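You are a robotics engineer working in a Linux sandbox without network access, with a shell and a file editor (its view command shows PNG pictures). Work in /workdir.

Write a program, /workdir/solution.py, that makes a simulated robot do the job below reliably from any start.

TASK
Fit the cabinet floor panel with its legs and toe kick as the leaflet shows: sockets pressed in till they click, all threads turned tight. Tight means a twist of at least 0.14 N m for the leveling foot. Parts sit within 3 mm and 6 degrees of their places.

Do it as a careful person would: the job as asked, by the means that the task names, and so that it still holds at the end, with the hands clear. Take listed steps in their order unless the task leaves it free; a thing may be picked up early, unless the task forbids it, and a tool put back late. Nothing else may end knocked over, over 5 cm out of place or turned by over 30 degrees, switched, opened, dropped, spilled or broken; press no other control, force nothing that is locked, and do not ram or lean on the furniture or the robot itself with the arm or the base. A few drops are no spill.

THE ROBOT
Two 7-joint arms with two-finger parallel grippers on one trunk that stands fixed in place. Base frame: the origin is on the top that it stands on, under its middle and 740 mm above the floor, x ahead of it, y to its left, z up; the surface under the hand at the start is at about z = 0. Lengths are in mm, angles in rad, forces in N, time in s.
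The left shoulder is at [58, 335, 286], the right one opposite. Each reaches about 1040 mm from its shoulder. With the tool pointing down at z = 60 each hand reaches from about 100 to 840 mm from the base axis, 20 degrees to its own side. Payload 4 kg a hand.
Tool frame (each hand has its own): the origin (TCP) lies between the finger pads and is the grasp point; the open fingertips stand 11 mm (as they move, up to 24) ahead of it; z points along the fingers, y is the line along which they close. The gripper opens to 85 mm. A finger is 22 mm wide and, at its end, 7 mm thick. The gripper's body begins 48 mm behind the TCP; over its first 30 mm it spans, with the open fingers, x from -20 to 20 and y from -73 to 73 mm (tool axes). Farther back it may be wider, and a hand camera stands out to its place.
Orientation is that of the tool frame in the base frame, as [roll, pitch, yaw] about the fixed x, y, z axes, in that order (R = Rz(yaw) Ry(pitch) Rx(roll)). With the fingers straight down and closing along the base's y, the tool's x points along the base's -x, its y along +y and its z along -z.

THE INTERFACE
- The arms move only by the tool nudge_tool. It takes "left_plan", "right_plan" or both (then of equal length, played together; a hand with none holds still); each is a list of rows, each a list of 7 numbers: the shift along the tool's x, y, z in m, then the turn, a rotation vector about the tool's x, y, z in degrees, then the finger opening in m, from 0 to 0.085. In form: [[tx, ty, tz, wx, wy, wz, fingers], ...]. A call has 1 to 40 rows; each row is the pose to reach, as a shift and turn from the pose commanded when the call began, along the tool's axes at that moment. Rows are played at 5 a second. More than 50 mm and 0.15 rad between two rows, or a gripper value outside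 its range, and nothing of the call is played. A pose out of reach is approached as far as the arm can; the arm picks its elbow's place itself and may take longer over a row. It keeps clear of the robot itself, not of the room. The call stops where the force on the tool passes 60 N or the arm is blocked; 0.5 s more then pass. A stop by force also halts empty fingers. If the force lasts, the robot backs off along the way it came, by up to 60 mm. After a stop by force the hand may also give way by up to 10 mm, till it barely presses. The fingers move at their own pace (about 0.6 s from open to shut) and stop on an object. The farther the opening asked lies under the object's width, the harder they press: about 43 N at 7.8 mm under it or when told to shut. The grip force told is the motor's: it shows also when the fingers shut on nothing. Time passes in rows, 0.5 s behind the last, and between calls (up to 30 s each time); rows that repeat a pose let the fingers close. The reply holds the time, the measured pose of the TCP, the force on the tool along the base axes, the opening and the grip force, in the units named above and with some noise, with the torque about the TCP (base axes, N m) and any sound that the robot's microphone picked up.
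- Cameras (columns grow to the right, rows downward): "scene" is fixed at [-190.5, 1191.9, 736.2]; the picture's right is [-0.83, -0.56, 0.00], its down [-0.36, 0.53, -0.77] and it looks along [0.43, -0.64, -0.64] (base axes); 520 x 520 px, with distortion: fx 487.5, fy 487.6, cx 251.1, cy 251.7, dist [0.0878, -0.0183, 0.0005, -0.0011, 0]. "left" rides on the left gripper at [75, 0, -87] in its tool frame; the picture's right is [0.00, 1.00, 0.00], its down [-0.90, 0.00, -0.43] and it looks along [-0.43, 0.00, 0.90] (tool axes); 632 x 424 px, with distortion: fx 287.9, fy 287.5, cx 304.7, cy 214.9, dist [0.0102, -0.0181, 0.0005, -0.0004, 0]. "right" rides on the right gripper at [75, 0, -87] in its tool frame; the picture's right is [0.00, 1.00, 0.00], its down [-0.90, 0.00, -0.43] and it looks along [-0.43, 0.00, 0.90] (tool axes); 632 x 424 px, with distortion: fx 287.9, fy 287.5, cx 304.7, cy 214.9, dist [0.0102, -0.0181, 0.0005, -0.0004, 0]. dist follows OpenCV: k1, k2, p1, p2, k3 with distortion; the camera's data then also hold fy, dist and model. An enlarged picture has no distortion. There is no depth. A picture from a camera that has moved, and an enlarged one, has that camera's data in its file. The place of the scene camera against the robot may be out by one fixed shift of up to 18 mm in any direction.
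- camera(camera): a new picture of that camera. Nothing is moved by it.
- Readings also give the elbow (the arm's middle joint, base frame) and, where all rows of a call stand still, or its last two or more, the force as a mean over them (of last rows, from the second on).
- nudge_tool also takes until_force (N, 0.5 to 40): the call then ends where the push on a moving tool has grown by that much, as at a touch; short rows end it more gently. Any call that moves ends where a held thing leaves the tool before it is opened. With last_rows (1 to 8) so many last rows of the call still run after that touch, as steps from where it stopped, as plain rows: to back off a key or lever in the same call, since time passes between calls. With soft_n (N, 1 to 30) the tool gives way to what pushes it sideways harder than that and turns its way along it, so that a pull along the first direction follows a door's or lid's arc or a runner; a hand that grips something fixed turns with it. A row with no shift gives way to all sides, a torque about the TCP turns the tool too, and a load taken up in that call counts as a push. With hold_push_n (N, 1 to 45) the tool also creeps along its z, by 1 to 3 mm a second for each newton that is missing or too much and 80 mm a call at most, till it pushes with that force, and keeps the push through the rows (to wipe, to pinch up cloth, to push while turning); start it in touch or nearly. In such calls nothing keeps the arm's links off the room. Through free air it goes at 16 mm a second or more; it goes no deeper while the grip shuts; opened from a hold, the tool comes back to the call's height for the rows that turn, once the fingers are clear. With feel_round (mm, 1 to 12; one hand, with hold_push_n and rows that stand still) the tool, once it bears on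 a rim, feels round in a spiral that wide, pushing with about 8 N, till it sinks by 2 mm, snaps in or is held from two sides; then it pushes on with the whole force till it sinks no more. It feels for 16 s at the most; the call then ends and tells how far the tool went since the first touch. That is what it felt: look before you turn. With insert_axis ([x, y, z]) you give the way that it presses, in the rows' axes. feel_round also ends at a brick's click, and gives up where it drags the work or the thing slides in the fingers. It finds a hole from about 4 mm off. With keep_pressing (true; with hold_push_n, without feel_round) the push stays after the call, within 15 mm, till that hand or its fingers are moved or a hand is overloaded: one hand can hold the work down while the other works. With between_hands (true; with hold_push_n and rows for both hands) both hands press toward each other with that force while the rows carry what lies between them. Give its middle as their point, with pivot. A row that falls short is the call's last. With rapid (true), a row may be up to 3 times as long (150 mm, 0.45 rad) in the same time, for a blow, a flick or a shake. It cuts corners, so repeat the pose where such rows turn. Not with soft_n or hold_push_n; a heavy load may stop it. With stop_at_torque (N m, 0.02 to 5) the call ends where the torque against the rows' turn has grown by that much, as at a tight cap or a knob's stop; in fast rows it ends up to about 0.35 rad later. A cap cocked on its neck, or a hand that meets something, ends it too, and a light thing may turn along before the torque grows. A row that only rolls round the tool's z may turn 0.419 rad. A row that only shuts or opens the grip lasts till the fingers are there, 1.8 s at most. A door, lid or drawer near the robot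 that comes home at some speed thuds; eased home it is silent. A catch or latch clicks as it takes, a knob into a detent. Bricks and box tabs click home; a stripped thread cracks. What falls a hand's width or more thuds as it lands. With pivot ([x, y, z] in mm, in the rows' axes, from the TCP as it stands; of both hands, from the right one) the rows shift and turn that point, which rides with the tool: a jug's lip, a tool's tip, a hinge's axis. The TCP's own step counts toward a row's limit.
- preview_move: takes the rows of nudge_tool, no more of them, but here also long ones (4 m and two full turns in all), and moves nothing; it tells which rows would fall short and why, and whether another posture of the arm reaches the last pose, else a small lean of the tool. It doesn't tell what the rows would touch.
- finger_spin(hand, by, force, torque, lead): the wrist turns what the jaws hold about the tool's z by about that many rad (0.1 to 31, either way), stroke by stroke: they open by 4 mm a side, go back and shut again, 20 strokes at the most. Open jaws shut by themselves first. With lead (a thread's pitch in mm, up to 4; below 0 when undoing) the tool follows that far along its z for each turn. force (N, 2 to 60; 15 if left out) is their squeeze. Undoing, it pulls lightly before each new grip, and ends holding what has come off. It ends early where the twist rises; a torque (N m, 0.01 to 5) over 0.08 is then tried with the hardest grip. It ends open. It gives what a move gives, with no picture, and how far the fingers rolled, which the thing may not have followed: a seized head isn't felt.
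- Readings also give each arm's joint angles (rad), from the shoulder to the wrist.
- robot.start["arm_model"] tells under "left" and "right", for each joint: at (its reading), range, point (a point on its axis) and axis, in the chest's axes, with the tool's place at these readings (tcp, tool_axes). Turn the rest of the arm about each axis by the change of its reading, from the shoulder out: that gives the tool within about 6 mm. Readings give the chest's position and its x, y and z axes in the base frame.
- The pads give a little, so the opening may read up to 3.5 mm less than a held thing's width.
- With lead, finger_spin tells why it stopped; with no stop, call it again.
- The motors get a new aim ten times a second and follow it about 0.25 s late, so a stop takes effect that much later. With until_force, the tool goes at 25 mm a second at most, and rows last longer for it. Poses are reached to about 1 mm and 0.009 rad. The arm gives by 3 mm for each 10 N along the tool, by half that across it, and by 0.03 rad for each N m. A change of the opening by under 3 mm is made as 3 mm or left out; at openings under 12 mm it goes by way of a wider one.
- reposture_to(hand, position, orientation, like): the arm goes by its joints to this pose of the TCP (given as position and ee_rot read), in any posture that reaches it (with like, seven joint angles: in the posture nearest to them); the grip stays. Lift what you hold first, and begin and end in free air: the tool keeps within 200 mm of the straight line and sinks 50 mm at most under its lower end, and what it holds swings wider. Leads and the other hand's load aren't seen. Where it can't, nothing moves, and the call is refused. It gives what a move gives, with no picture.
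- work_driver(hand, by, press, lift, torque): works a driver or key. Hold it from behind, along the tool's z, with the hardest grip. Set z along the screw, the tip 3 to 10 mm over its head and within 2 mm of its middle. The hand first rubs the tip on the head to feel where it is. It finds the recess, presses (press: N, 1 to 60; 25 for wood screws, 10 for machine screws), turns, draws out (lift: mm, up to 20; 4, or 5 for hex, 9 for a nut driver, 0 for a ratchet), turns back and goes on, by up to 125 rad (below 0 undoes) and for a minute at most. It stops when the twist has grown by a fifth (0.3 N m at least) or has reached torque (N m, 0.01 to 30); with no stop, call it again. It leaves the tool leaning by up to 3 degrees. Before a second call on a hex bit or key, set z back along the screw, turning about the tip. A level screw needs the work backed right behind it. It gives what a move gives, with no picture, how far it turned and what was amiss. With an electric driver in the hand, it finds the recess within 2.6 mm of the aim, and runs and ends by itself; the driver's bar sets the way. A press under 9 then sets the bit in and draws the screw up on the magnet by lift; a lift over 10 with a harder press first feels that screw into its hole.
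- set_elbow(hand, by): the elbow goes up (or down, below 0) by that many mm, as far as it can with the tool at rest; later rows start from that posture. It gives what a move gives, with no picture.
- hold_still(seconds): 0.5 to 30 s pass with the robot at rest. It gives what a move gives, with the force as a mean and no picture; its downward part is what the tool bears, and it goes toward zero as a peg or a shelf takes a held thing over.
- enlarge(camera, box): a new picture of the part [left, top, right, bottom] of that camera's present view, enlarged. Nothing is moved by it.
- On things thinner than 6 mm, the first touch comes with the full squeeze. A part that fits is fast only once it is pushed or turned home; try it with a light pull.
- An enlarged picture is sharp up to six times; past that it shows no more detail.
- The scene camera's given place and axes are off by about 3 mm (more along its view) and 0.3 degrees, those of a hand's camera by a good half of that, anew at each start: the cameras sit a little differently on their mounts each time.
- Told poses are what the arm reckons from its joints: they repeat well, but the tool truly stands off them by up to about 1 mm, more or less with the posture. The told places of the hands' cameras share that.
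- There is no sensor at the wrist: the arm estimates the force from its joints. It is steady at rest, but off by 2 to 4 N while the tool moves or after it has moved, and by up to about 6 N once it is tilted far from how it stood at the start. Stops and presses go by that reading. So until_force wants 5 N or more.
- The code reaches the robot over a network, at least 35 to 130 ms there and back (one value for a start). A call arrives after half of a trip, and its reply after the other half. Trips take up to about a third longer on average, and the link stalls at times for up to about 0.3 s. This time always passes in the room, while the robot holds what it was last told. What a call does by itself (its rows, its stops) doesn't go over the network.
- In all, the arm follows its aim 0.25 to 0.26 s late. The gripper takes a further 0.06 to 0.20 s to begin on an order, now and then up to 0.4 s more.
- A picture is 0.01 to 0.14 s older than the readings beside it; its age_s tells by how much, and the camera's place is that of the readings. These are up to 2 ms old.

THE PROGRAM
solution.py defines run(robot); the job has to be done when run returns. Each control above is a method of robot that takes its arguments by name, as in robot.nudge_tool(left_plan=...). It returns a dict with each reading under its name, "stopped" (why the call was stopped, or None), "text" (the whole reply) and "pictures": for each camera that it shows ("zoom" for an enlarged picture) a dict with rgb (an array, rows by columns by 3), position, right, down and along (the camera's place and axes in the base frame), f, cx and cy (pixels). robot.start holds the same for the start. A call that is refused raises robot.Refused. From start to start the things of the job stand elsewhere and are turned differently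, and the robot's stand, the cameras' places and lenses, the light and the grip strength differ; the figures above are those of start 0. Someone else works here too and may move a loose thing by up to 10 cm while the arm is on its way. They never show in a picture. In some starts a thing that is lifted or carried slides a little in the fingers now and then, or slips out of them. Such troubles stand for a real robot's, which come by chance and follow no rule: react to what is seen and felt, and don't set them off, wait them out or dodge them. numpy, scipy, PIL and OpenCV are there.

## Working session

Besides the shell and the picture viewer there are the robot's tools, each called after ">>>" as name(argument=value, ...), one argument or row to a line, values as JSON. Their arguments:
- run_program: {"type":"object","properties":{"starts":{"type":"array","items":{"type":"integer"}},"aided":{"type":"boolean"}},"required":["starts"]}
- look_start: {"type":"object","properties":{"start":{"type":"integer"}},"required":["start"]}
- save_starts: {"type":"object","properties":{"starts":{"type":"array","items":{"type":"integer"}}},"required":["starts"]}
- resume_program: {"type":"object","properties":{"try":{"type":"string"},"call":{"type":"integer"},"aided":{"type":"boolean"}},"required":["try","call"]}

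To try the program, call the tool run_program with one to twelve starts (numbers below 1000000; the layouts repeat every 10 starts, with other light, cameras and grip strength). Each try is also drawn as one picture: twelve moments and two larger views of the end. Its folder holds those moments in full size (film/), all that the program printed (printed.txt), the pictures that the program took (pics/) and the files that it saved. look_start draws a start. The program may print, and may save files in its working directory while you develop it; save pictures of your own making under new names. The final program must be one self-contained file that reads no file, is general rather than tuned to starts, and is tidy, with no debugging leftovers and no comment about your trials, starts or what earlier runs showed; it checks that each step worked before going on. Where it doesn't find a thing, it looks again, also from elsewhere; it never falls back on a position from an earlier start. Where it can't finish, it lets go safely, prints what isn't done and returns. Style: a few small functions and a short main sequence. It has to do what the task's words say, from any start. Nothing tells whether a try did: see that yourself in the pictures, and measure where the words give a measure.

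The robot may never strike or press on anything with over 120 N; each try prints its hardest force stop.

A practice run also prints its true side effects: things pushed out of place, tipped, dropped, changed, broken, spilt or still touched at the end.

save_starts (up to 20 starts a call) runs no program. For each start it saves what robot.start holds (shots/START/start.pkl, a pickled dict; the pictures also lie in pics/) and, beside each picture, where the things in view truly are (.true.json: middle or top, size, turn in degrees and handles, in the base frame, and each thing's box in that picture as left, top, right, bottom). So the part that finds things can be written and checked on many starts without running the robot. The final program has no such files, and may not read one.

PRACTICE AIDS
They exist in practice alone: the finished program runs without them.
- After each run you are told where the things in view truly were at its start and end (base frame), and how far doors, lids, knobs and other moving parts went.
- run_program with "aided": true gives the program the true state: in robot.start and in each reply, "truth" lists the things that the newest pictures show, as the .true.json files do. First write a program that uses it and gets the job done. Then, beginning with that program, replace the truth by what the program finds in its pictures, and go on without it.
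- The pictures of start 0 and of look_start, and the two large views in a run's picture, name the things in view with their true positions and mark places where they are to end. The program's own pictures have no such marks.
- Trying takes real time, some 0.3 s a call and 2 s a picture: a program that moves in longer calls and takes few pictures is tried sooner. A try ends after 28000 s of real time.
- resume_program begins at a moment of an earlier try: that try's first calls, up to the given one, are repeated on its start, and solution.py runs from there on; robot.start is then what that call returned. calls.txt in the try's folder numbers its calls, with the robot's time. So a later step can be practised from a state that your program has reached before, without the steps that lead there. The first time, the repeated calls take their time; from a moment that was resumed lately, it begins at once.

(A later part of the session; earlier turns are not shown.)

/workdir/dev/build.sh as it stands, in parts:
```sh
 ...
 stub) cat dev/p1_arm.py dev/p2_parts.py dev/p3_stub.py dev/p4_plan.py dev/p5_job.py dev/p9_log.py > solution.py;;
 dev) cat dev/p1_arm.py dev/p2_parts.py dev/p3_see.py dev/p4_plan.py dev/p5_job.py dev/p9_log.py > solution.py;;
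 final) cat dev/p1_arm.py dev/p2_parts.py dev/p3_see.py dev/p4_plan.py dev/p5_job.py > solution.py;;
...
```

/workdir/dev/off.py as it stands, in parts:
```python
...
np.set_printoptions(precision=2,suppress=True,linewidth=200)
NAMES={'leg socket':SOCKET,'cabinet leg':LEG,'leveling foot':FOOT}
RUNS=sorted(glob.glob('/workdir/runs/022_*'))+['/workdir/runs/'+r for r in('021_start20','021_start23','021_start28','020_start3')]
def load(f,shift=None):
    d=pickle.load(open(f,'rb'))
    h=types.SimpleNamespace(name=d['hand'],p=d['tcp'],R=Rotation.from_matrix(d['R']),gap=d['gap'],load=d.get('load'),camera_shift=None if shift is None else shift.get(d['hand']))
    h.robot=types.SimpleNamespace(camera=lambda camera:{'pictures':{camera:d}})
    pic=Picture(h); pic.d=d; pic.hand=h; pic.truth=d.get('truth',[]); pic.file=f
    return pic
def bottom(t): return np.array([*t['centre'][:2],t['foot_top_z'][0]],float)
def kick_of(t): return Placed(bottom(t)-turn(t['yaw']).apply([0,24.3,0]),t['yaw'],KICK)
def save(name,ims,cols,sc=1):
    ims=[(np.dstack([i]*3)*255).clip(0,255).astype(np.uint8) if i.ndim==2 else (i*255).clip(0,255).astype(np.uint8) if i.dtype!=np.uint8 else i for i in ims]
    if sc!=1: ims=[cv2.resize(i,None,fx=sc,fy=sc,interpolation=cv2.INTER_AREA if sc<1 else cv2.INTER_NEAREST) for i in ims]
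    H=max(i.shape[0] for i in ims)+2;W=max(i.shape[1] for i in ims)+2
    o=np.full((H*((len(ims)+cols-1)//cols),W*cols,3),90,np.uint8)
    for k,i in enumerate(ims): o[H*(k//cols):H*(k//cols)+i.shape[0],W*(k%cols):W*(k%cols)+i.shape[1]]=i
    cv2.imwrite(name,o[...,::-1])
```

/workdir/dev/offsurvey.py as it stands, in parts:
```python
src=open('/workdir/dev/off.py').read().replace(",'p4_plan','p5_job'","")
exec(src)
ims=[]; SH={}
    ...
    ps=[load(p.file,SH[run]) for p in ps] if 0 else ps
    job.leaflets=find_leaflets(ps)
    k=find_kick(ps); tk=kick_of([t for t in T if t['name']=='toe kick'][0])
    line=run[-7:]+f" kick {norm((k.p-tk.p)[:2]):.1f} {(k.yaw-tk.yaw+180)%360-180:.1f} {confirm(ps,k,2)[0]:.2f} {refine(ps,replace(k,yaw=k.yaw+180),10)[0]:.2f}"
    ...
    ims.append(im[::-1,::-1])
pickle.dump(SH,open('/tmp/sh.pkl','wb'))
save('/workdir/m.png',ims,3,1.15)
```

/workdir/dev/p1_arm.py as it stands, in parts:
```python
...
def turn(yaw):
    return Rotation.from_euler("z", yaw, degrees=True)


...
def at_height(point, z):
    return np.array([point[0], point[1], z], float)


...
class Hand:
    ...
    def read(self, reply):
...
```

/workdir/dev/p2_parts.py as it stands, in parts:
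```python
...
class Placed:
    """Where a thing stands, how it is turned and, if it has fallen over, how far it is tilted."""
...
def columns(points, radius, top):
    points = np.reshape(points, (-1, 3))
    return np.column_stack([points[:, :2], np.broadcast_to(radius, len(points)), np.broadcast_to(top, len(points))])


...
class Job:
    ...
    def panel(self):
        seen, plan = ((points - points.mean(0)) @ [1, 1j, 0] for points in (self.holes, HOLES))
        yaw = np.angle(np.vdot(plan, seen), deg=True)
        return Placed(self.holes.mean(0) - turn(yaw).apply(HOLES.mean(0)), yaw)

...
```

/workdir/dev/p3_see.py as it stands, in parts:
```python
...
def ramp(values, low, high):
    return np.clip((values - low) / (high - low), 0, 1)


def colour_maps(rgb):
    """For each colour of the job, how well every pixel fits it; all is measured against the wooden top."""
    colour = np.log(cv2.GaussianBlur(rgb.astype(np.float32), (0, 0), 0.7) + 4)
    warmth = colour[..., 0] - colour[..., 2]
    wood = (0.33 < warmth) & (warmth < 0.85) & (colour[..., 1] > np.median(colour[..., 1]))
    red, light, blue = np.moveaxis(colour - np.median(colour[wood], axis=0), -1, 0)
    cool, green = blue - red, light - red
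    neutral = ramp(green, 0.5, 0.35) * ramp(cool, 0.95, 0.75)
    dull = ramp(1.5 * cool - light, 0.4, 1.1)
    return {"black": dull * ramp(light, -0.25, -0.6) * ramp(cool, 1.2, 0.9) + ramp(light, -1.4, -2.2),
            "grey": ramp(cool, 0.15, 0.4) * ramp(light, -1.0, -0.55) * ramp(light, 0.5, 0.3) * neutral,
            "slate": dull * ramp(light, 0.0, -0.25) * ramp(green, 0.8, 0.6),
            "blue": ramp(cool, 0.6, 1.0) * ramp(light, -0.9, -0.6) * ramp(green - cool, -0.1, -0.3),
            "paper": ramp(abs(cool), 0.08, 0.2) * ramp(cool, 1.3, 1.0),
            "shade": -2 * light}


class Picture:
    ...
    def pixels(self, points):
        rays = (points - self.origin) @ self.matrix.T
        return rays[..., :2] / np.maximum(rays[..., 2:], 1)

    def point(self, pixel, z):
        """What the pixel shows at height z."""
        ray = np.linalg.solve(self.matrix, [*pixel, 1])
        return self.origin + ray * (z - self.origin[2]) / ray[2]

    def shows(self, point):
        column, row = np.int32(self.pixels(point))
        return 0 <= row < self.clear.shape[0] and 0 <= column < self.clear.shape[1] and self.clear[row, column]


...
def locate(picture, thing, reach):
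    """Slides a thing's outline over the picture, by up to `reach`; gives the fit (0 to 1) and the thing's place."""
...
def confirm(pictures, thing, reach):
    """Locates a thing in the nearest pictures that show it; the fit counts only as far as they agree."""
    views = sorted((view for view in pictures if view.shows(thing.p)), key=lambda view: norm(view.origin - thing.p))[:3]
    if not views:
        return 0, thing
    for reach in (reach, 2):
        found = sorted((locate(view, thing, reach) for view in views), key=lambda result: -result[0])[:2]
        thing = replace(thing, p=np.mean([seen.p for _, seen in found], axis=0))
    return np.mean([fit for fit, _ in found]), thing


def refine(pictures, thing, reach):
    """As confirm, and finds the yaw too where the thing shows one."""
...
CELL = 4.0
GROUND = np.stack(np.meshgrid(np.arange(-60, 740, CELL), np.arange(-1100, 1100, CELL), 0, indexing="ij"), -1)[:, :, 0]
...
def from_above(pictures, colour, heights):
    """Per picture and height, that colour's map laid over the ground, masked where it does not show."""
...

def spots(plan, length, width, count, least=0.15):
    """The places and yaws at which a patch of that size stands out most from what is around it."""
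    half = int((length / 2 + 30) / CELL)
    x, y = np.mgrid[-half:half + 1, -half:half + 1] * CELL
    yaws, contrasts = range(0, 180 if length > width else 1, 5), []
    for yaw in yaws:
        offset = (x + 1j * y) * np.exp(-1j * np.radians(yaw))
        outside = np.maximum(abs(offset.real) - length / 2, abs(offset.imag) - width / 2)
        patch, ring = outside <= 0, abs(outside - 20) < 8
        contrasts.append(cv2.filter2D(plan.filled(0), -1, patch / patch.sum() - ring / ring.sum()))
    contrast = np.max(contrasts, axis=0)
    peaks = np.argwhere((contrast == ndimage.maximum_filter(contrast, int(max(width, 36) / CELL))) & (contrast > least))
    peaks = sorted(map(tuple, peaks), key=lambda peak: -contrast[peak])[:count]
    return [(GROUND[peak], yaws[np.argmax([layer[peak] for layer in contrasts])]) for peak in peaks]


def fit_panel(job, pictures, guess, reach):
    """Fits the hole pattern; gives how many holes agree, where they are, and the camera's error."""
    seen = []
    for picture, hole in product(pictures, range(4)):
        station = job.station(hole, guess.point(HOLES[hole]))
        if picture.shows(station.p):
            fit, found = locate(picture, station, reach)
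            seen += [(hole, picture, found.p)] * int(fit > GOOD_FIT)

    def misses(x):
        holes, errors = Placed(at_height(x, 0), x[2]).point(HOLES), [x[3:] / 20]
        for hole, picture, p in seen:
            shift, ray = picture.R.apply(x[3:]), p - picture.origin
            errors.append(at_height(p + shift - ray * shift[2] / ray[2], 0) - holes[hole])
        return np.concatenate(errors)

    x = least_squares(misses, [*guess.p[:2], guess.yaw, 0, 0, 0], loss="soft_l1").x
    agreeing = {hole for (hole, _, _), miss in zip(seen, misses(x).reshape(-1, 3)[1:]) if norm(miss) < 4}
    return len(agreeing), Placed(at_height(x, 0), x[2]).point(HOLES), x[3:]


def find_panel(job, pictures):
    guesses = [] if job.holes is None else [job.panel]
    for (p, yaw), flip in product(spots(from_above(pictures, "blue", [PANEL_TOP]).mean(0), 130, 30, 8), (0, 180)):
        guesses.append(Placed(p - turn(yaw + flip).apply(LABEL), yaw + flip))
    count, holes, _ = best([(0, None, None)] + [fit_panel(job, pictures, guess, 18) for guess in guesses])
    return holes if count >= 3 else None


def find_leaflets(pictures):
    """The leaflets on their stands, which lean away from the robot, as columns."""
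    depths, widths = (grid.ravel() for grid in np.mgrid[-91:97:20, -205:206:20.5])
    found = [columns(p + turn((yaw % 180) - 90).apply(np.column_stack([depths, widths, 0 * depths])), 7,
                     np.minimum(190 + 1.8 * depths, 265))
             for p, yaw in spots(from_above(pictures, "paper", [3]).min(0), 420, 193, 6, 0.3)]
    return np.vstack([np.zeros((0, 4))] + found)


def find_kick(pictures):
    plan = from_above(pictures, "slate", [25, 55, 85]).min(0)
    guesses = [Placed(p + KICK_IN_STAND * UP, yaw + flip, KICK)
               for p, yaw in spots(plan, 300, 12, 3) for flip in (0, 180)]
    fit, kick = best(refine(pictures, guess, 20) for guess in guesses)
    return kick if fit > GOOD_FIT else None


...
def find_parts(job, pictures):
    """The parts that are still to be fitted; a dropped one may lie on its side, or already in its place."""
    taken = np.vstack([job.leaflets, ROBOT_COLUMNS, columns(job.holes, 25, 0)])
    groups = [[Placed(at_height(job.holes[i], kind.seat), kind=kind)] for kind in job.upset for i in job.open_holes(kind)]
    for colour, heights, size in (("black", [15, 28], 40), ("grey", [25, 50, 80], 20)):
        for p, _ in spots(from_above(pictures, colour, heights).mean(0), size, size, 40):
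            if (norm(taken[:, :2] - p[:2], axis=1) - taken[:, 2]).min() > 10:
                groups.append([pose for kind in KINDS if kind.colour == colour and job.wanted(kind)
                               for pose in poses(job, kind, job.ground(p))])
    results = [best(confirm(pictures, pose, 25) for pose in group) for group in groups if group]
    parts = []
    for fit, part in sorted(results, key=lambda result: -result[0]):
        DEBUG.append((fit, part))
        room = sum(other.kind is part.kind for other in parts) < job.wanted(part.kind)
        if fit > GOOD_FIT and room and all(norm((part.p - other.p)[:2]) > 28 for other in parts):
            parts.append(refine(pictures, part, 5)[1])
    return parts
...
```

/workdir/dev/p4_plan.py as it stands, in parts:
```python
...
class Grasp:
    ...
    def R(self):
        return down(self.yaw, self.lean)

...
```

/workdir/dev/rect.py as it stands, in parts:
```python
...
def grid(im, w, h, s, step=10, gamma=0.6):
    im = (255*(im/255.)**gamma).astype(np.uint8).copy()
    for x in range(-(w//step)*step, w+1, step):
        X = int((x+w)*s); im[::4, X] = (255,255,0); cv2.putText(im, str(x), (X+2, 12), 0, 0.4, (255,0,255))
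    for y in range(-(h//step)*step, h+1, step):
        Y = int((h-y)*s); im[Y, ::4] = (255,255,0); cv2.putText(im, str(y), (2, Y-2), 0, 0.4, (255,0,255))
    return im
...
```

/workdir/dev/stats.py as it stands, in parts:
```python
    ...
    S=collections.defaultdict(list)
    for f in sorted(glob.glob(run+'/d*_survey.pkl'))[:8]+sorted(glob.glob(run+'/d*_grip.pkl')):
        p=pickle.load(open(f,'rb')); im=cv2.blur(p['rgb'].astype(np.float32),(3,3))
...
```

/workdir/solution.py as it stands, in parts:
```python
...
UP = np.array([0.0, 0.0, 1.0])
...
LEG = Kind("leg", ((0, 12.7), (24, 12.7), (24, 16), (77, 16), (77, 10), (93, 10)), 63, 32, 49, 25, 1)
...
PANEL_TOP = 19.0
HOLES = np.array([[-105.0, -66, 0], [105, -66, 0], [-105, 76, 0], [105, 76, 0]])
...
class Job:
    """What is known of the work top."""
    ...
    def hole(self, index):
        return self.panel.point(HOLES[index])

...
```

View /workdir/m.png

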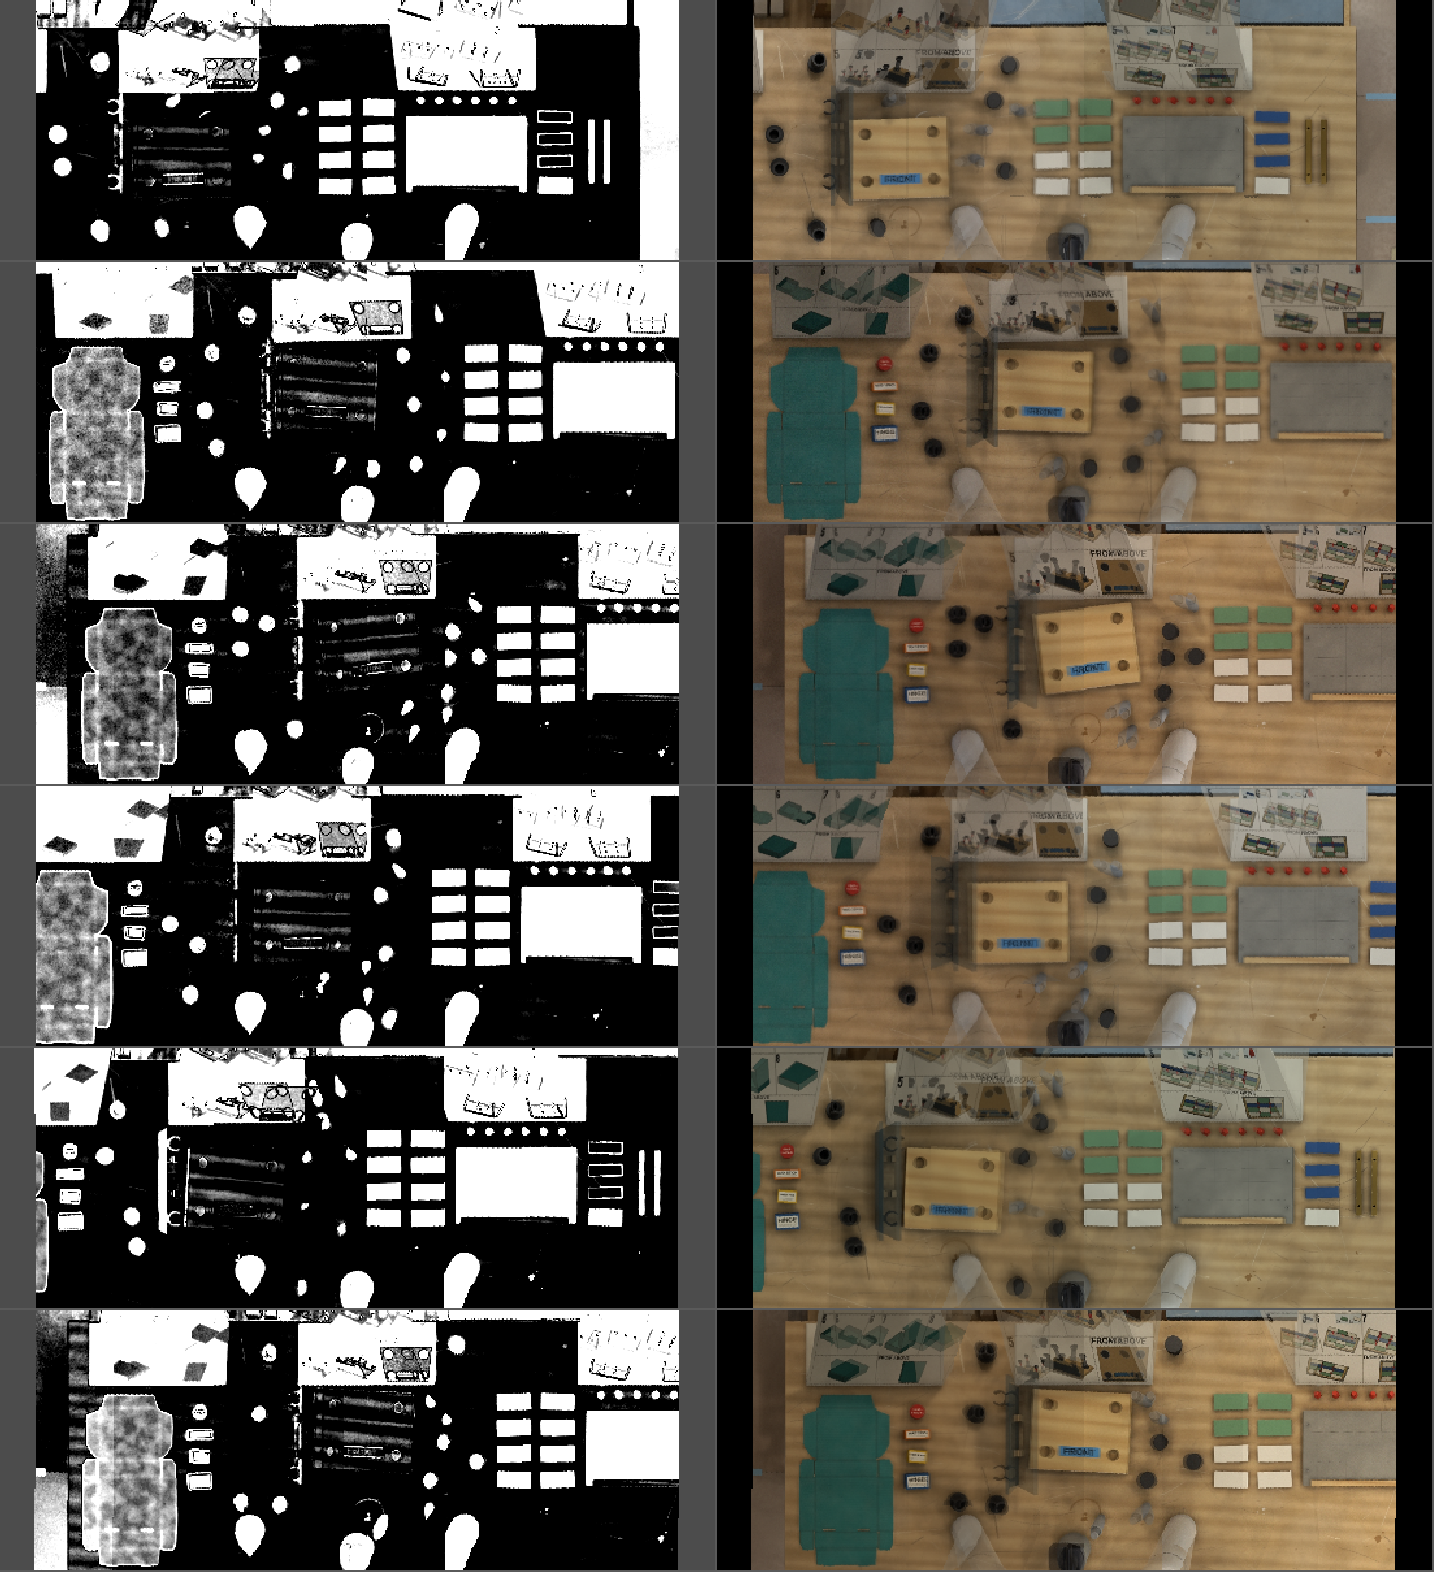

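```bash
cd /workdir/dev && python - <<'E'
s=open('p3_see.py').read()
old=s[s.index('def spots('):s.index('def fit_panel(')]
new='''def spots(plan, length, width, count, yaws=(0,), slack=12):
    """The places and yaws at which a patch of that size stands out most from what is around it."""
    half = int((length / 2 + 30) / CELL)
    x, y = np.mgrid[-half:half + 1, -half:half + 1] * CELL
    contrasts = []
    for yaw in yaws:
        offset = (x + 1j * y) * np.exp(-1j * np.radians(yaw))
        outside = np.maximum(abs(offset.real) - length / 2, abs(offset.imag) - width / 2)
        patch, ring = (-24 < outside) & (outside <= 0), (slack < outside) & (outside < slack + 16)
        contrasts.append(cv2.filter2D(plan.filled(0), -1, patch / patch.sum() - ring / ring.sum(),
                                      borderType=cv2.BORDER_REPLICATE))
    contrast = np.max(contrasts, axis=0)
    peaks = np.argwhere((contrast == ndimage.maximum_filter(contrast, int(max(width, 36) / CELL))) & (contrast > 0.15))
    peaks = sorted(map(tuple, peaks), key=lambda peak: -contrast[peak])[:count]
    DEBUG2[:] = [contrast[peak] for peak in peaks]
    return [(GROUND[peak], yaws[np.argmax([layer[peak] for layer in contrasts])]) for peak in peaks]


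'''
s=s.replace(old,new)
old=s[s.index('def find_leaflets('):s.index('def find_kick(')]
new='''def find_leaflets(job, pictures):
    """The leaflets that stand behind the work and lean away from it, as columns."""
    depths, widths = (grid.ravel() for grid in np.mgrid[-91:97:20, -205:206:20.5])
    found = [columns(p + turn(yaw - 90).apply(np.column_stack([depths, widths, 0 * depths])), 7,
                     np.minimum(190 + 1.8 * depths, 265))
             for p, yaw in spots(from_above(pictures, "paper", [3]).min(0), 420, 193, 8, range(81, 100, 3), 0)
             if p[0] > job.panel.p[0] + 100]
    return np.vstack(found) if found else None


'''
s=s.replace(old,new)
s=s.replace('spots(from_above(pictures, "blue", [PANEL_TOP]).mean(0), 130, 30, 8)','spots(from_above(pictures, "blue", [PANEL_TOP]).mean(0), 130, 30, 8, range(0, 180, 5))')
s=s.replace('spots(plan, 300, 12, 3)','spots(plan, 300, 12, 3, range(0, 180, 5))')
s+='DEBUG2 = []\n'
open('p3_see.py','w').write(s)
E
cat > /tmp/l.py <<'E'
exec(open('/workdir/dev/off.py').read())
ims=[]
for run in RUNS:
    ps=[load(f) for f in sorted(glob.glob(run+'/d*_survey.pkl'))[:8]]
    T={(t['name'],tuple(t['centre'])):t for p in ps for t in p.truth}.values()
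    r=spots(from_above(ps,'paper',[3]).min(0),420,193,8,range(81,100,3),0)
    print(run[-7:],[(t['centre'][:2]) for t in T if t['name'] in('leaflet','cabinet floor panel')],[(int(p[0]),int(p[1]),y,round(float(c),2)) for (p,y),c in zip(r,DEBUG2)])
E
python /tmp/l.py
```

```text
start30 [[256.0, 536.0], [554.0, -340.0], [554.0, 520.0]] [(552, 524, 90, 0.51), (556, -340, 90, 0.47), (284, -360, 90, 0.47), (252, -92, 90, 0.34), (252, 96, 90, 0.31), (544, 780, 93, 0.3), (-16, 172, 81, 0.26), (-16, -164, 99, 0.24)]
start31 [[342.0, 93.0], [593.0, 48.0]] [(596, 44, 90, 0.64), (604, 720, 90, 0.54), (608, -780, 90, 0.51), (332, -812, 90, 0.48), (308, -540, 90, 0.34), (304, -360, 90, 0.32), (-20, 168, 81, 0.25), (260, 752, 96, 0.23)]
start32 [[317.0, -6.0]] [(604, -32, 90, 0.56), (600, 616, 90, 0.54), (316, -780, 90, 0.46), (332, -912, 90, 0.41), (608, -888, 90, 0.39), (304, -640, 90, 0.34), (384, -456, 90, 0.33), (-20, 168, 81, 0.25)]
start33 [[364.0, -22.0]] [(604, -32, 90, 0.57), (604, 620, 90, 0.52), (316, -780, 90, 0.46), (332, -916, 90, 0.39), (608, -888, 90, 0.39), (604, -780, 90, 0.34), (304, -640, 90, 0.34), (304, -460, 90, 0.33)]
start34 [[355.0, -42.0]] [(608, -32, 90, 0.58), (604, 620, 90, 0.55), (316, -780, 90, 0.49), (336, -916, 90, 0.4), (608, -888, 90, 0.39), (308, -640, 90, 0.35), (608, -780, 90, 0.34), (392, -468, 84, 0.32)]
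start35 [[339.0, -61.0], [604.0, -890.0]] [(608, -32, 90, 0.63), (604, 616, 90, 0.57), (316, -780, 90, 0.5), (336, -916, 90, 0.4), (608, -892, 90, 0.4), (608, -780, 90, 0.36), (308, -644, 90, 0.34), (604, 780, 90, 0.33)]
start36 [[333.0, 199.0], [604.0, 170.0]] [(604, 168, 90, 0.64), (604, -688, 90, 0.58), (600, 784, 90, 0.49), (332, -712, 90, 0.46), (304, -436, 93, 0.34), (304, -260, 90, 0.27), (352, 780, 90, 0.27), (20, -164, 87, 0.26)]
start37 [[320.0, 167.0], [604.0, 170.0]] [(604, 168, 90, 0.65), (604, -688, 90, 0.57), (604, 780, 90, 0.47), (332, -712, 90, 0.46), (304, -440, 90, 0.35), (384, -260, 90, 0.32), (-20, 168, 81, 0.25), (-20, -160, 99, 0.24)]
start38 [[308.0, 377.0], [604.0, -490.0], [604.0, 370.0]] [(600, 372, 90, 0.57), (612, -492, 90, 0.48), (336, -512, 90, 0.46), (308, -240, 90, 0.34), (312, -620, 81, 0.32), (272, 796, 90, 0.28), (-20, 168, 81, 0.25), (376, -60, 90, 0.25)]
start39 [[364.0, -23.0]] [(604, -32, 90, 0.62), (604, 612, 90, 0.55), (316, -780, 90, 0.47), (332, -912, 90, 0.41), (608, -888, 90, 0.39), (304, -640, 90, 0.36), (372, -460, 90, 0.34), (604, -780, 90, 0.33)]
start20 [[256.0, 536.0], [554.0, -340.0], [554.0, 520.0]] [(552, 520, 90, 0.53), (552, -340, 90, 0.47), (280, -364, 90, 0.46), (252, -92, 90, 0.35), (548, 780, 93, 0.29), (252, 92, 90, 0.29), (-20, 164, 81, 0.24), (476, 56, 90, 0.23)]
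start23 [[364.0, -22.0]] [(608, -32, 90, 0.65), (604, 616, 90, 0.58), (312, -780, 90, 0.46), (608, -888, 90, 0.41), (336, -916, 90, 0.38), (608, -780, 90, 0.38), (308, -640, 90, 0.35), (308, -460, 90, 0.31)]
start28 [[308.0, 377.0], [604.0, -490.0], [604.0, 370.0]] [(608, 372, 90, 0.57), (608, -488, 90, 0.46), (332, -512, 90, 0.45), (304, -240, 90, 0.35), (312, -616, 81, 0.34), (280, 800, 90, 0.26), (376, -60, 90, 0.26), (-20, 172, 81, 0.24)]
_start3 [[364.0, -22.0], [604.0, -890.0]] [(608, -32, 90, 0.58), (604, 616, 90, 0.54), (316, -780, 90, 0.48), (608, -888, 90, 0.4), (336, -912, 90, 0.38), (308, -640, 90, 0.35), (608, -780, 90, 0.34), (304, -460, 90, 0.33)]
```

```bash
cd /workdir/dev && sed -i 's/cv2.filter2D(plan.filled(0), -1/cv2.filter2D(plan, -1/' p3_see.py && sed -i "s/min(0),420/min(0).filled(0.5),420/" /tmp/l.py && sed -i "s/for (p,y),c in zip(r,DEBUG2)\]/for (p,y),c in zip(r,DEBUG2) if p[0]>400]/" /tmp/l.py && python /tmp/l.py
```

```text
start30 [[256.0, 536.0], [554.0, -340.0], [554.0, 520.0]] [(552, 524, 90, 0.51), (556, -340, 90, 0.47), (480, 56, 90, 0.23)]
start31 [[342.0, 93.0], [593.0, 48.0]] [(596, 44, 90, 0.64), (604, 720, 90, 0.54), (608, -780, 90, 0.43)]
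start32 [[317.0, -6.0]] [(604, -32, 90, 0.56), (600, 616, 90, 0.54), (608, -888, 90, 0.38)]
start33 [[364.0, -22.0]] [(604, -32, 90, 0.57), (604, 620, 90, 0.52), (608, -888, 90, 0.38)]
start34 [[355.0, -42.0]] [(608, -32, 90, 0.58), (604, 620, 90, 0.55), (608, -888, 90, 0.38)]
start35 [[339.0, -61.0], [604.0, -890.0]] [(608, -32, 90, 0.63), (604, 616, 90, 0.57), (608, -892, 90, 0.39)]
start36 [[333.0, 199.0], [604.0, 170.0]] [(604, 168, 90, 0.64), (604, -688, 90, 0.58), (600, 792, 90, 0.42)]
start37 [[320.0, 167.0], [604.0, 170.0]] [(604, 168, 90, 0.65), (604, -688, 90, 0.57), (604, 796, 90, 0.41)]
start38 [[308.0, 377.0], [604.0, -490.0], [604.0, 370.0]] [(600, 372, 90, 0.57), (612, -492, 90, 0.48)]
start39 [[364.0, -23.0]] [(604, -32, 90, 0.62), (604, 612, 90, 0.55), (608, -888, 90, 0.37)]
start20 [[256.0, 536.0], [554.0, -340.0], [554.0, 520.0]] [(552, 520, 90, 0.53), (552, -340, 90, 0.47), (476, 56, 90, 0.23)]
start23 [[364.0, -22.0]] [(608, -32, 90, 0.65), (604, 616, 90, 0.58), (608, -888, 90, 0.4)]
start28 [[308.0, 377.0], [604.0, -490.0], [604.0, 370.0]] [(608, 372, 90, 0.57), (608, -488, 90, 0.46)]
_start3 [[364.0, -22.0], [604.0, -890.0]] [(608, -32, 90, 0.58), (604, 616, 90, 0.54), (608, -888, 90, 0.39)]
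```

```bash
cd /workdir/dev && python - <<'E'
s=open('p3_see.py').read()
s=s.replace('def spots(plan, length, width, count, yaws=(0,), slack=12):','def spots(plan, length, width, count, yaws=(0,), slack=12, least=0.15):')
s=s.replace('(contrast > 0.15))','(contrast > least))')
s=s.replace('    DEBUG2[:] = [contrast[peak] for peak in peaks]\n','').replace('DEBUG2 = []\n','')
s=s.replace('''             for p, yaw in spots(from_above(pictures, "paper", [3]).min(0), 420, 193, 8, range(81, 100, 3), 0)
             if p[0] > job.panel.p[0] + 100]''','''             for p, yaw in spots(plan, 420, 193, 8, range(81, 100, 3), slack=0, least=0.32)
             if p[0] > job.panel.p[0] + 100]''')
s=s.replace('''    depths, widths = (grid''','''    plan = from_above(pictures, "paper", [3]).min(0).filled(0.5)
    depths, widths = (grid''')
s=s.replace('''    for (p, yaw), flip in product(spots(from_above(pictures, "blue", [PANEL_TOP]).mean(0), 130, 30, 8, range(0, 180, 5)), (0, 180)):
''','''    plan = from_above(pictures, "blue", [PANEL_TOP]).mean(0).filled(0)
    for (p, yaw), flip in product(spots(plan, 130, 30, 8, range(0, 180, 5)), (0, 180)):
''')
s=s.replace('[25, 55, 85]).min(0)','[25, 55, 85]).min(0).filled(0)')
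s=s.replace('from_above(pictures, colour, heights).mean(0), size','from_above(pictures, colour, heights).mean(0).filled(0), size')
s=s.replace('''    views = sorted((view for view in pictures if view.shows(thing.p)), key=lambda view: norm(view.origin - thing.p))[:3]
    if not views:
        return 0, thing
''','''    views = sorted((view for view in pictures if view.shows(thing.p)), key=lambda view: view.slant(thing.p))
    views = views[:1] + [view for view in views[1:3] if view.slant(thing.p) < 0.75]
    if not views:
        return 0, thing
''')
s=s.replace('''    def shows(self, point):''','''    def slant(self, point):
        return norm((point - self.origin)[:2]) / (self.origin - point)[2]

    def shows(self, point):''')
open('p3_see.py','w').write(s)
s=open('offsurvey.py').read()
s=s.replace('find_leaflets(ps)','find_leaflets(job,ps)')
s=s.replace('''src=open('/workdir/dev/off.py').read().replace(",'p4_plan','p5_job'","")
exec(src)''',"exec(open('/workdir/dev/off.py').read())")
open('offsurvey.py','w').write(s)
E
python offsurvey.py
```

```text
start30 kick 4.7 -0.5 0.70 0.51 parts 12 maxerr 6.7 socket: 0.85/0.31 leg: 0.60/0.53 foot: 0.88/0.54 3s
start31 kick 0.8 0.0 0.81 0.64 parts 12 maxerr 3.3 socket: 0.80/0.00 leg: 0.63/0.51 foot: 0.90/0.51 3s
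start32 kick 0.5 0.5 0.78 0.65 parts 12 maxerr 5.7 socket: 0.85/0.40 leg: 0.73/0.55 foot: 0.91/0.42 3s
start33 kick 1.3 0.0 0.79 0.68 parts 12 maxerr 8.1 socket: 0.85/0.24 leg: 0.83/0.46 foot: 0.91/0.46 3s
start34 kick 1.1 0.0 0.77 0.68 parts 12 maxerr 4.3 socket: 0.87/0.24 leg: 0.79/0.51 foot: 0.93/0.44 3s
start35 kick 2.4 0.0 0.80 0.71 parts 12 maxerr 5.5 socket: 0.90/0.31 leg: 0.76/0.53 foot: 0.90/0.36 3s
start36 kick 0.2 0.0 0.70 0.62 parts 12 maxerr 5.7 socket: 0.84/0.34 leg: 0.72/0.59 foot: 0.78/0.36 3s
start37 kick 1.7 0.0 0.79 0.70 parts 12 maxerr 2.7 socket: 0.84/0.40 leg: 0.81/0.58 foot: 0.87/0.43 3s
start38 kick 5.5 0.5 0.74 0.61 parts 12 maxerr 6.8 socket: 0.86/0.37 leg: 0.75/0.56 foot: 0.92/0.35 3s
start39 kick 2.3 0.0 0.78 0.67 parts 12 maxerr 5.2 socket: 0.83/0.42 leg: 0.75/0.54 foot: 0.89/0.37 3s
start20 kick 2.7 0.0 0.75 0.55 parts 12 maxerr 3.3 socket: 0.87/0.29 leg: 0.60/0.53 foot: 0.90/0.52 3s
start23 kick 1.2 0.0 0.80 0.68 parts 12 maxerr 3.3 socket: 0.80/0.27 leg: 0.79/0.52 foot: 0.90/0.43 3s
start28 kick 4.0 0.0 0.67 0.56 parts 12 maxerr 6.6 socket: 0.89/0.33 leg: 0.72/0.56 foot: 0.90/0.32 3s
_start3 kick 3.0 0.0 0.78 0.67 parts 12 maxerr 5.6 socket: 0.84/0.24 leg: 0.72/0.50 foot: 0.88/0.34 3s
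```

```bash
cd /workdir/dev && cat > /tmp/l.py <<'E'
exec(open('/workdir/dev/off.py').read())
ims=[]
for run in RUNS:
    ps=[load(f) for f in sorted(glob.glob(run+'/d*_survey.pkl'))[:8]]
    T={(t['name'],tuple(t['centre'])):t for p in ps for t in p.truth}.values()
    job=Job([]); job.holes=find_panel(job,ps); job.leaflets=find_leaflets(job,ps)
    DEBUG.clear(); find_parts(job,ps)
    tr=[bottom(t) for t in T if t['name']=='cabinet leg']
    for f,q in DEBUG:
        if q.kind is not LEG: continue
        true=min(norm(q.p-p) for p in tr)<15
        if (true and f<0.73) or (not true and f>0.535):
            print(run[-7:],true,round(f,2),q.p)
            views=sorted((v for v in ps if v.shows(q.p)),key=lambda v:v.slant(q.p))[:2]
            for v in views:
                c=v.pixels(q.p+45*UP)
                im=cv2.getRectSubPix(v.d['rgb'],(60,60),tuple(map(float,c))); m=cv2.getRectSubPix(v.maps['grey'],(60,60),tuple(map(float,c)))
                o=np.hstack([im,np.uint8(np.dstack([m]*3).clip(0,1)*255)]); o=cv2.resize(o,None,fx=2,fy=2)
                cv2.putText(o,f"{'T' if true else 'F'} {locate(v,q,4)[0]:.2f} s{v.slant(q.p):.2f}",(2,12),0,.45,(255,0,255))
                ims.append(o)
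            if len(views)<2: ims.append(o*0)
save('/workdir/m.png',ims,6)
E
python /tmp/l.py
```

```text
start30 True 0.6 [421.33 580.5    0.  ]
start31 True 0.63 [ 566.65 -251.98    0.  ]
start32 True 0.73 [473.5  24.2   0. ]
start32 False 0.55 [ 227.03 -522.41   -0.  ]
start36 True 0.72 [245.94   3.13   0.  ]
start36 True 0.72 [130.34 192.27   0.  ]
start36 False 0.59 [ 227.68 -273.7     0.  ]
start36 False 0.59 [ 226.49 -320.67    0.  ]
start36 False 0.57 [ 229.75 -923.22    0.  ]
start36 False 0.55 [ 304.67 -272.95    0.  ]
start36 False 0.55 [ 306.09 -320.04    0.  ]
start37 False 0.58 [ 226.23 -319.2     0.  ]
start37 False 0.54 [ 299.14 -319.54    0.  ]
start38 False 0.56 [ 229.2  -802.82    0.  ]
start38 False 0.55 [ 231.55 -752.69    0.  ]
start39 False 0.54 [ 228.3  -523.24    0.  ]
start20 True 0.6 [424.9  576.81   0.  ]
start28 True 0.72 [594.57  45.58   0.  ]
start28 True 0.72 [567.04 114.4    0.  ]
start28 False 0.56 [ 229.23 -117.3     0.  ]
start28 False 0.56 [ 230.45 -753.31    0.  ]
start28 False 0.55 [ 228.56 -803.08    0.  ]
start28 False 0.54 [230.97 -66.57   0.  ]
_start3 True 0.72 [ 542.67 -336.43    0.  ]
```

View /workdir/m.png

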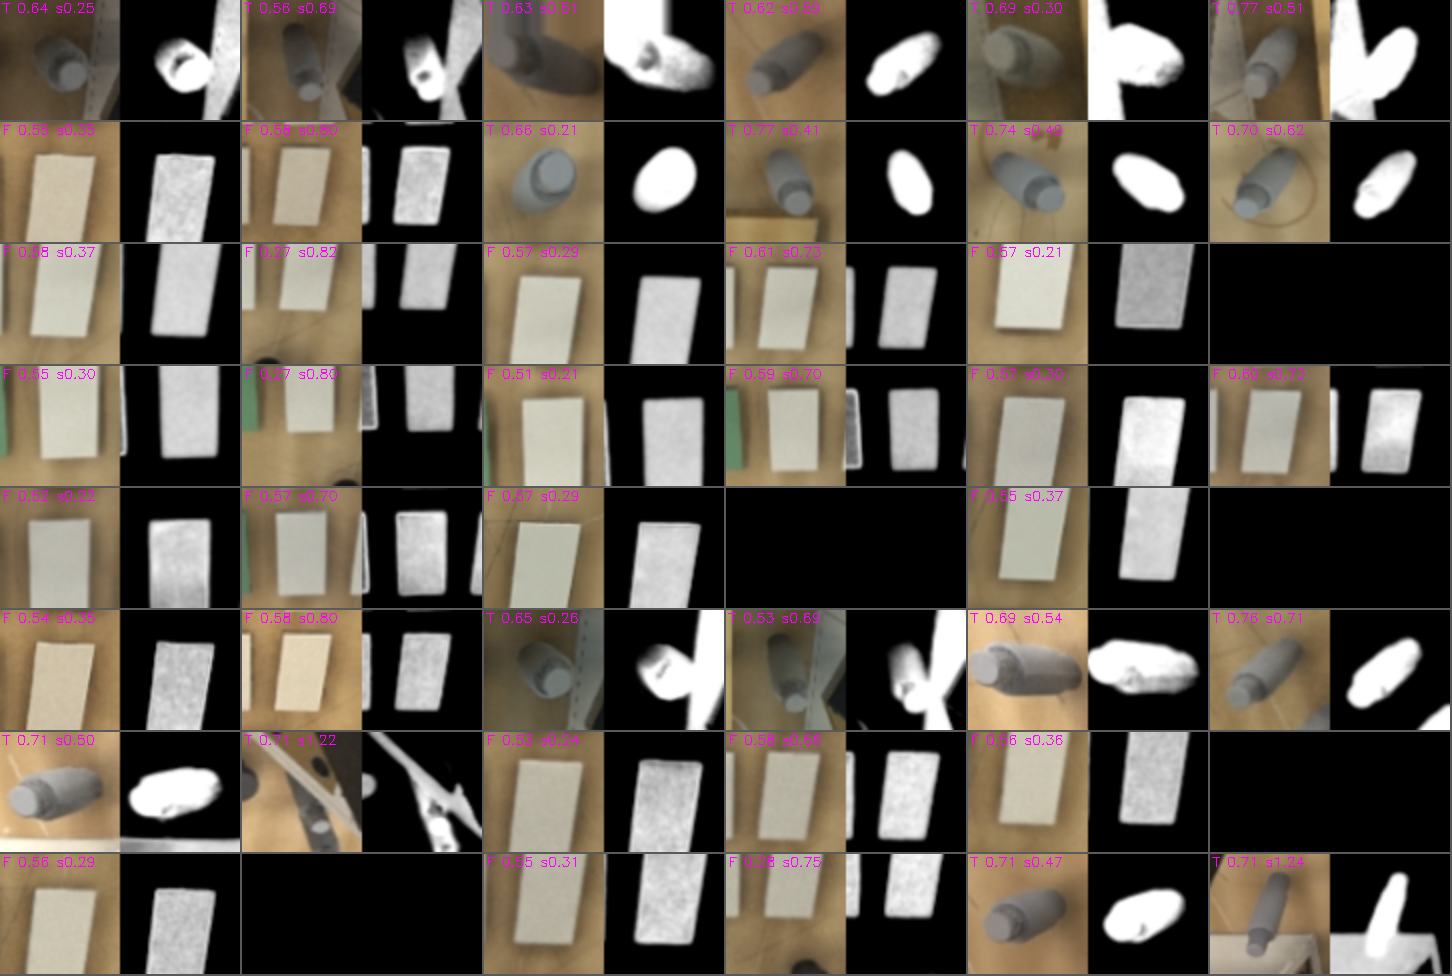

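```bash
cd /workdir/dev && cat > /tmp/t.py <<'E'
exec(open('/workdir/dev/off.py').read())
import collections
rng=np.random.default_rng(0)
SH=pickle.load(open('/tmp/sh.pkl','rb'))
E=collections.defaultdict(list)
for run in RUNS:
    for f in sorted(glob.glob(run+'/d*_grip.pkl'))+sorted(glob.glob(run+'/d*_insert.pkl')):
        p=load(f,SH[run]); h=p.hand
        if h.camera_shift is None: continue
        if 'grip' in f:
            c=[t for t in p.truth if t['name'] in NAMES or t['name']=='toe kick']
            def off(t):
                v=h.R.inv().apply(bottom(t)+[0,0,30]-h.p); return norm(v[:2])
            t=min(c,key=off)
            th=kick_of(t) if t['name']=='toe kick' else Placed(bottom(t),kind=NAMES[t['name']])
            tag=th.kind.name+(' near' if h.p[2]-th.p[2]<170 else ' far')
        else:
            t=[t for t in p.truth if t['name']=='cabinet floor panel'][0]; P=Placed(bottom(t),t['yaw'])
            hs=[P.point(x) for x in HOLES]; hole=min(hs,key=lambda x:norm(x[:2]-h.p[:2]))
            c=[t for t in p.truth if t['name'] in NAMES and norm(bottom(t)[:2]-hole[:2])<6 and t['foot_top_z'][0]<30]
            t=max(c,key=lambda t:t['centre'][2]) if c else None
            th=Placed(bottom(t),kind=NAMES[t['name']]) if t else Placed(at_height(hole,19),kind=HOLE)
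            tag='at '+th.kind.name
        g=replace(th,p=th.p+[*rng.uniform(-5,5,2),0],yaw=th.yaw+rng.uniform(-1,1))
        s,g=refine([p],g,12)
        E[tag].append([s,*h.R.inv().apply(g.p-th.p)[:2],g.yaw-th.yaw,run[-2:]+f[-16:]])
for k in sorted(E):
    a=np.array([e[:4] for e in E[k]]); w=max(E[k],key=lambda e:norm(e[1:3]))
    print(f'{k:14s} n {len(a)} fit min {a[:,0].min():.2f} med {np.median(a[:,0]):.2f} err mean {a[:,1:3].mean(0)} sd {a[:,1:3].std(0)} max {abs(a[:,1:3]).max(0)} yaw {abs(a[:,3]).max():.1f} {w[4]}')
E
python /tmp/t.py; cp p3_see.py /tmp/p3_old.py; python - <<'E'
s=open('/workdir/dev/p3_see.py').read()
s=s.replace('''    cool, green = blue - red, light - red
''','''    cool, green = blue - red, light - red
    wood = np.float32((abs(cool) < 0.12) & (light > -1.2))
    light = light - cv2.blur(wood * light, (71, 71)) / (cv2.blur(wood, (71, 71)) + 0.02)
''')
s=s.replace('ramp(light, 0.5, 0.3) * neutral','ramp(light, 0.35, 0.2) * neutral')
open('/workdir/dev/p3_see.py','w').write(s)
E
python offsurvey.py; python /tmp/t.py
```

```text
at hole        n 48 fit min 0.85 med 0.89 err mean [-0.2   0.19] sd [0.54 0.63] max [1.45 1.56] yaw 1.0 33/d016_insert.pkl
at leg         n 33 fit min 0.67 med 0.88 err mean [0.69 0.27] sd [0.99 0.56] max [2.37 1.49] yaw 1.0 37/d056_insert.pkl
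at socket      n 44 fit min 0.79 med 0.89 err mean [ 0.14 -0.09] sd [0.59 0.55] max [1.73 1.74] yaw 1.0 39/d032_insert.pkl
foot far       n 35 fit min 0.89 med 0.93 err mean [-0.32 -0.07] sd [0.5  0.58] max [1.37 1.26] yaw 1.0 3939/d049_grip.pkl
foot near      n 35 fit min 0.89 med 0.93 err mean [-0.26  0.13] sd [0.46 0.6 ] max [1.16 1.38] yaw 1.0 3939/d050_grip.pkl
leg far        n 44 fit min 0.64 med 0.81 err mean [0.21 0.16] sd [0.76 0.5 ] max [2.43 1.2 ] yaw 1.0 3838/d046_grip.pkl
leg near       n 44 fit min 0.57 med 0.80 err mean [-0.23  0.26] sd [0.83 0.53] max [3.11 1.17] yaw 1.0 2020/d033_grip.pkl
socket far     n 53 fit min 0.81 med 0.91 err mean [ 0.4  -0.11] sd [0.63 0.61] max [2.21 1.53] yaw 1.0 3030/d023_grip.pkl
socket near    n 52 fit min 0.80 med 0.90 err mean [-0.01  0.01] sd [1.78 0.6 ] max [11.34  1.5 ] yaw 1.0 3838/d026_grip.pkl
toe kick far   n 11 fit min 0.54 med 0.74 err mean [ 0.35 -0.11] sd [0.75 0.55] max [2.26 1.24] yaw 1.1 3838/d050_grip.pkl
toe kick near  n 11 fit min 0.49 med 0.74 err mean [-0.47 -0.32] sd [0.97 0.45] max [1.92 1.64] yaw 0.6 3434/d046_grip.pkl
start30 kick 12.4 0.0 0.51 0.43 parts 12 maxerr 436.4 socket: 0.82/0.22 leg: 0.56/0.64 foot: 0.83/0.36 3s
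start31 kick 0.7 0.0 0.78 0.61 parts 12 maxerr 3.7 socket: 0.80/0.37 leg: 0.65/0.60 foot: 0.79/0.50 3s
start32 kick 0.4 0.0 0.74 0.65 parts 12 maxerr 4.7 socket: 0.80/0.24 leg: 0.47/0.42 foot: 0.84/0.40 3s
at hole        n 48 fit min 0.85 med 0.90 err mean [-0.2   0.18] sd [0.54 0.63] max [1.44 1.56] yaw 1.0 33/d016_insert.pkl
at leg         n 33 fit min 0.50 med 0.77 err mean [0.44 0.21] sd [1.33 0.62] max [2.5  1.61] yaw 1.0 39/d052_insert.pkl
at socket      n 44 fit min 0.75 med 0.86 err mean [0.07 0.03] sd [0.57 0.56] max [1.53 1.63] yaw 1.0 34/d032_insert.pkl
foot far       n 35 fit min 0.83 med 0.88 err mean [-0.29 -0.05] sd [0.53 0.57] max [1.45 1.03] yaw 1.0 3939/d049_grip.pkl
foot near      n 35 fit min 0.81 med 0.88 err mean [-0.34  0.13] sd [0.47 0.59] max [1.19 1.29] yaw 1.0 3939/d050_grip.pkl
leg far        n 44 fit min 0.34 med 0.81 err mean [-0.34  0.27] sd [2.67 0.53] max [15.45  1.32] yaw 1.0 3232/d041_grip.pkl
leg near       n 44 fit min 0.30 med 0.80 err mean [-0.23  0.27] sd [0.84 0.52] max [3.35 1.27] yaw 1.0 2020/d033_grip.pkl
socket far     n 53 fit min 0.78 med 0.86 err mean [ 0.27 -0.1 ] sd [0.64 0.61] max [2.3  1.49] yaw 1.0 3030/d023_grip.pkl
socket near    n 52 fit min 0.78 med 0.87 err mean [-0.19  0.05] sd [1.78 0.58] max [11.65  1.54] yaw 1.0 3838/d026_grip.pkl
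toe kick far   n 11 fit min 0.38 med 0.70 err mean [ 0.6  -0.21] sd [0.64 0.96] max [1.98 1.82] yaw 1.1 3838/d050_grip.pkl
toe kick near  n 11 fit min 0.41 med 0.69 err mean [-0.27  0.01] sd [0.78 0.65] max [1.29 1.69] yaw 1.4 3939/d046_grip.pklTraceback (most recent call last):
  File "/workdir/dev/offsurvey.py", line 21, in <module>
    line=run[-7:]+f" kick {norm((k.p-tk.p)[:2]):.1f} {(k.yaw-tk.yaw+180)%360-180:.1f} {confirm(ps,k,2)[0]:.2f} {refine(ps,replace(k,yaw=k.yaw+180),10)[0]:.2f}"
                                 ^^^
AttributeError: 'NoneType' object has no attribute 'p'
```

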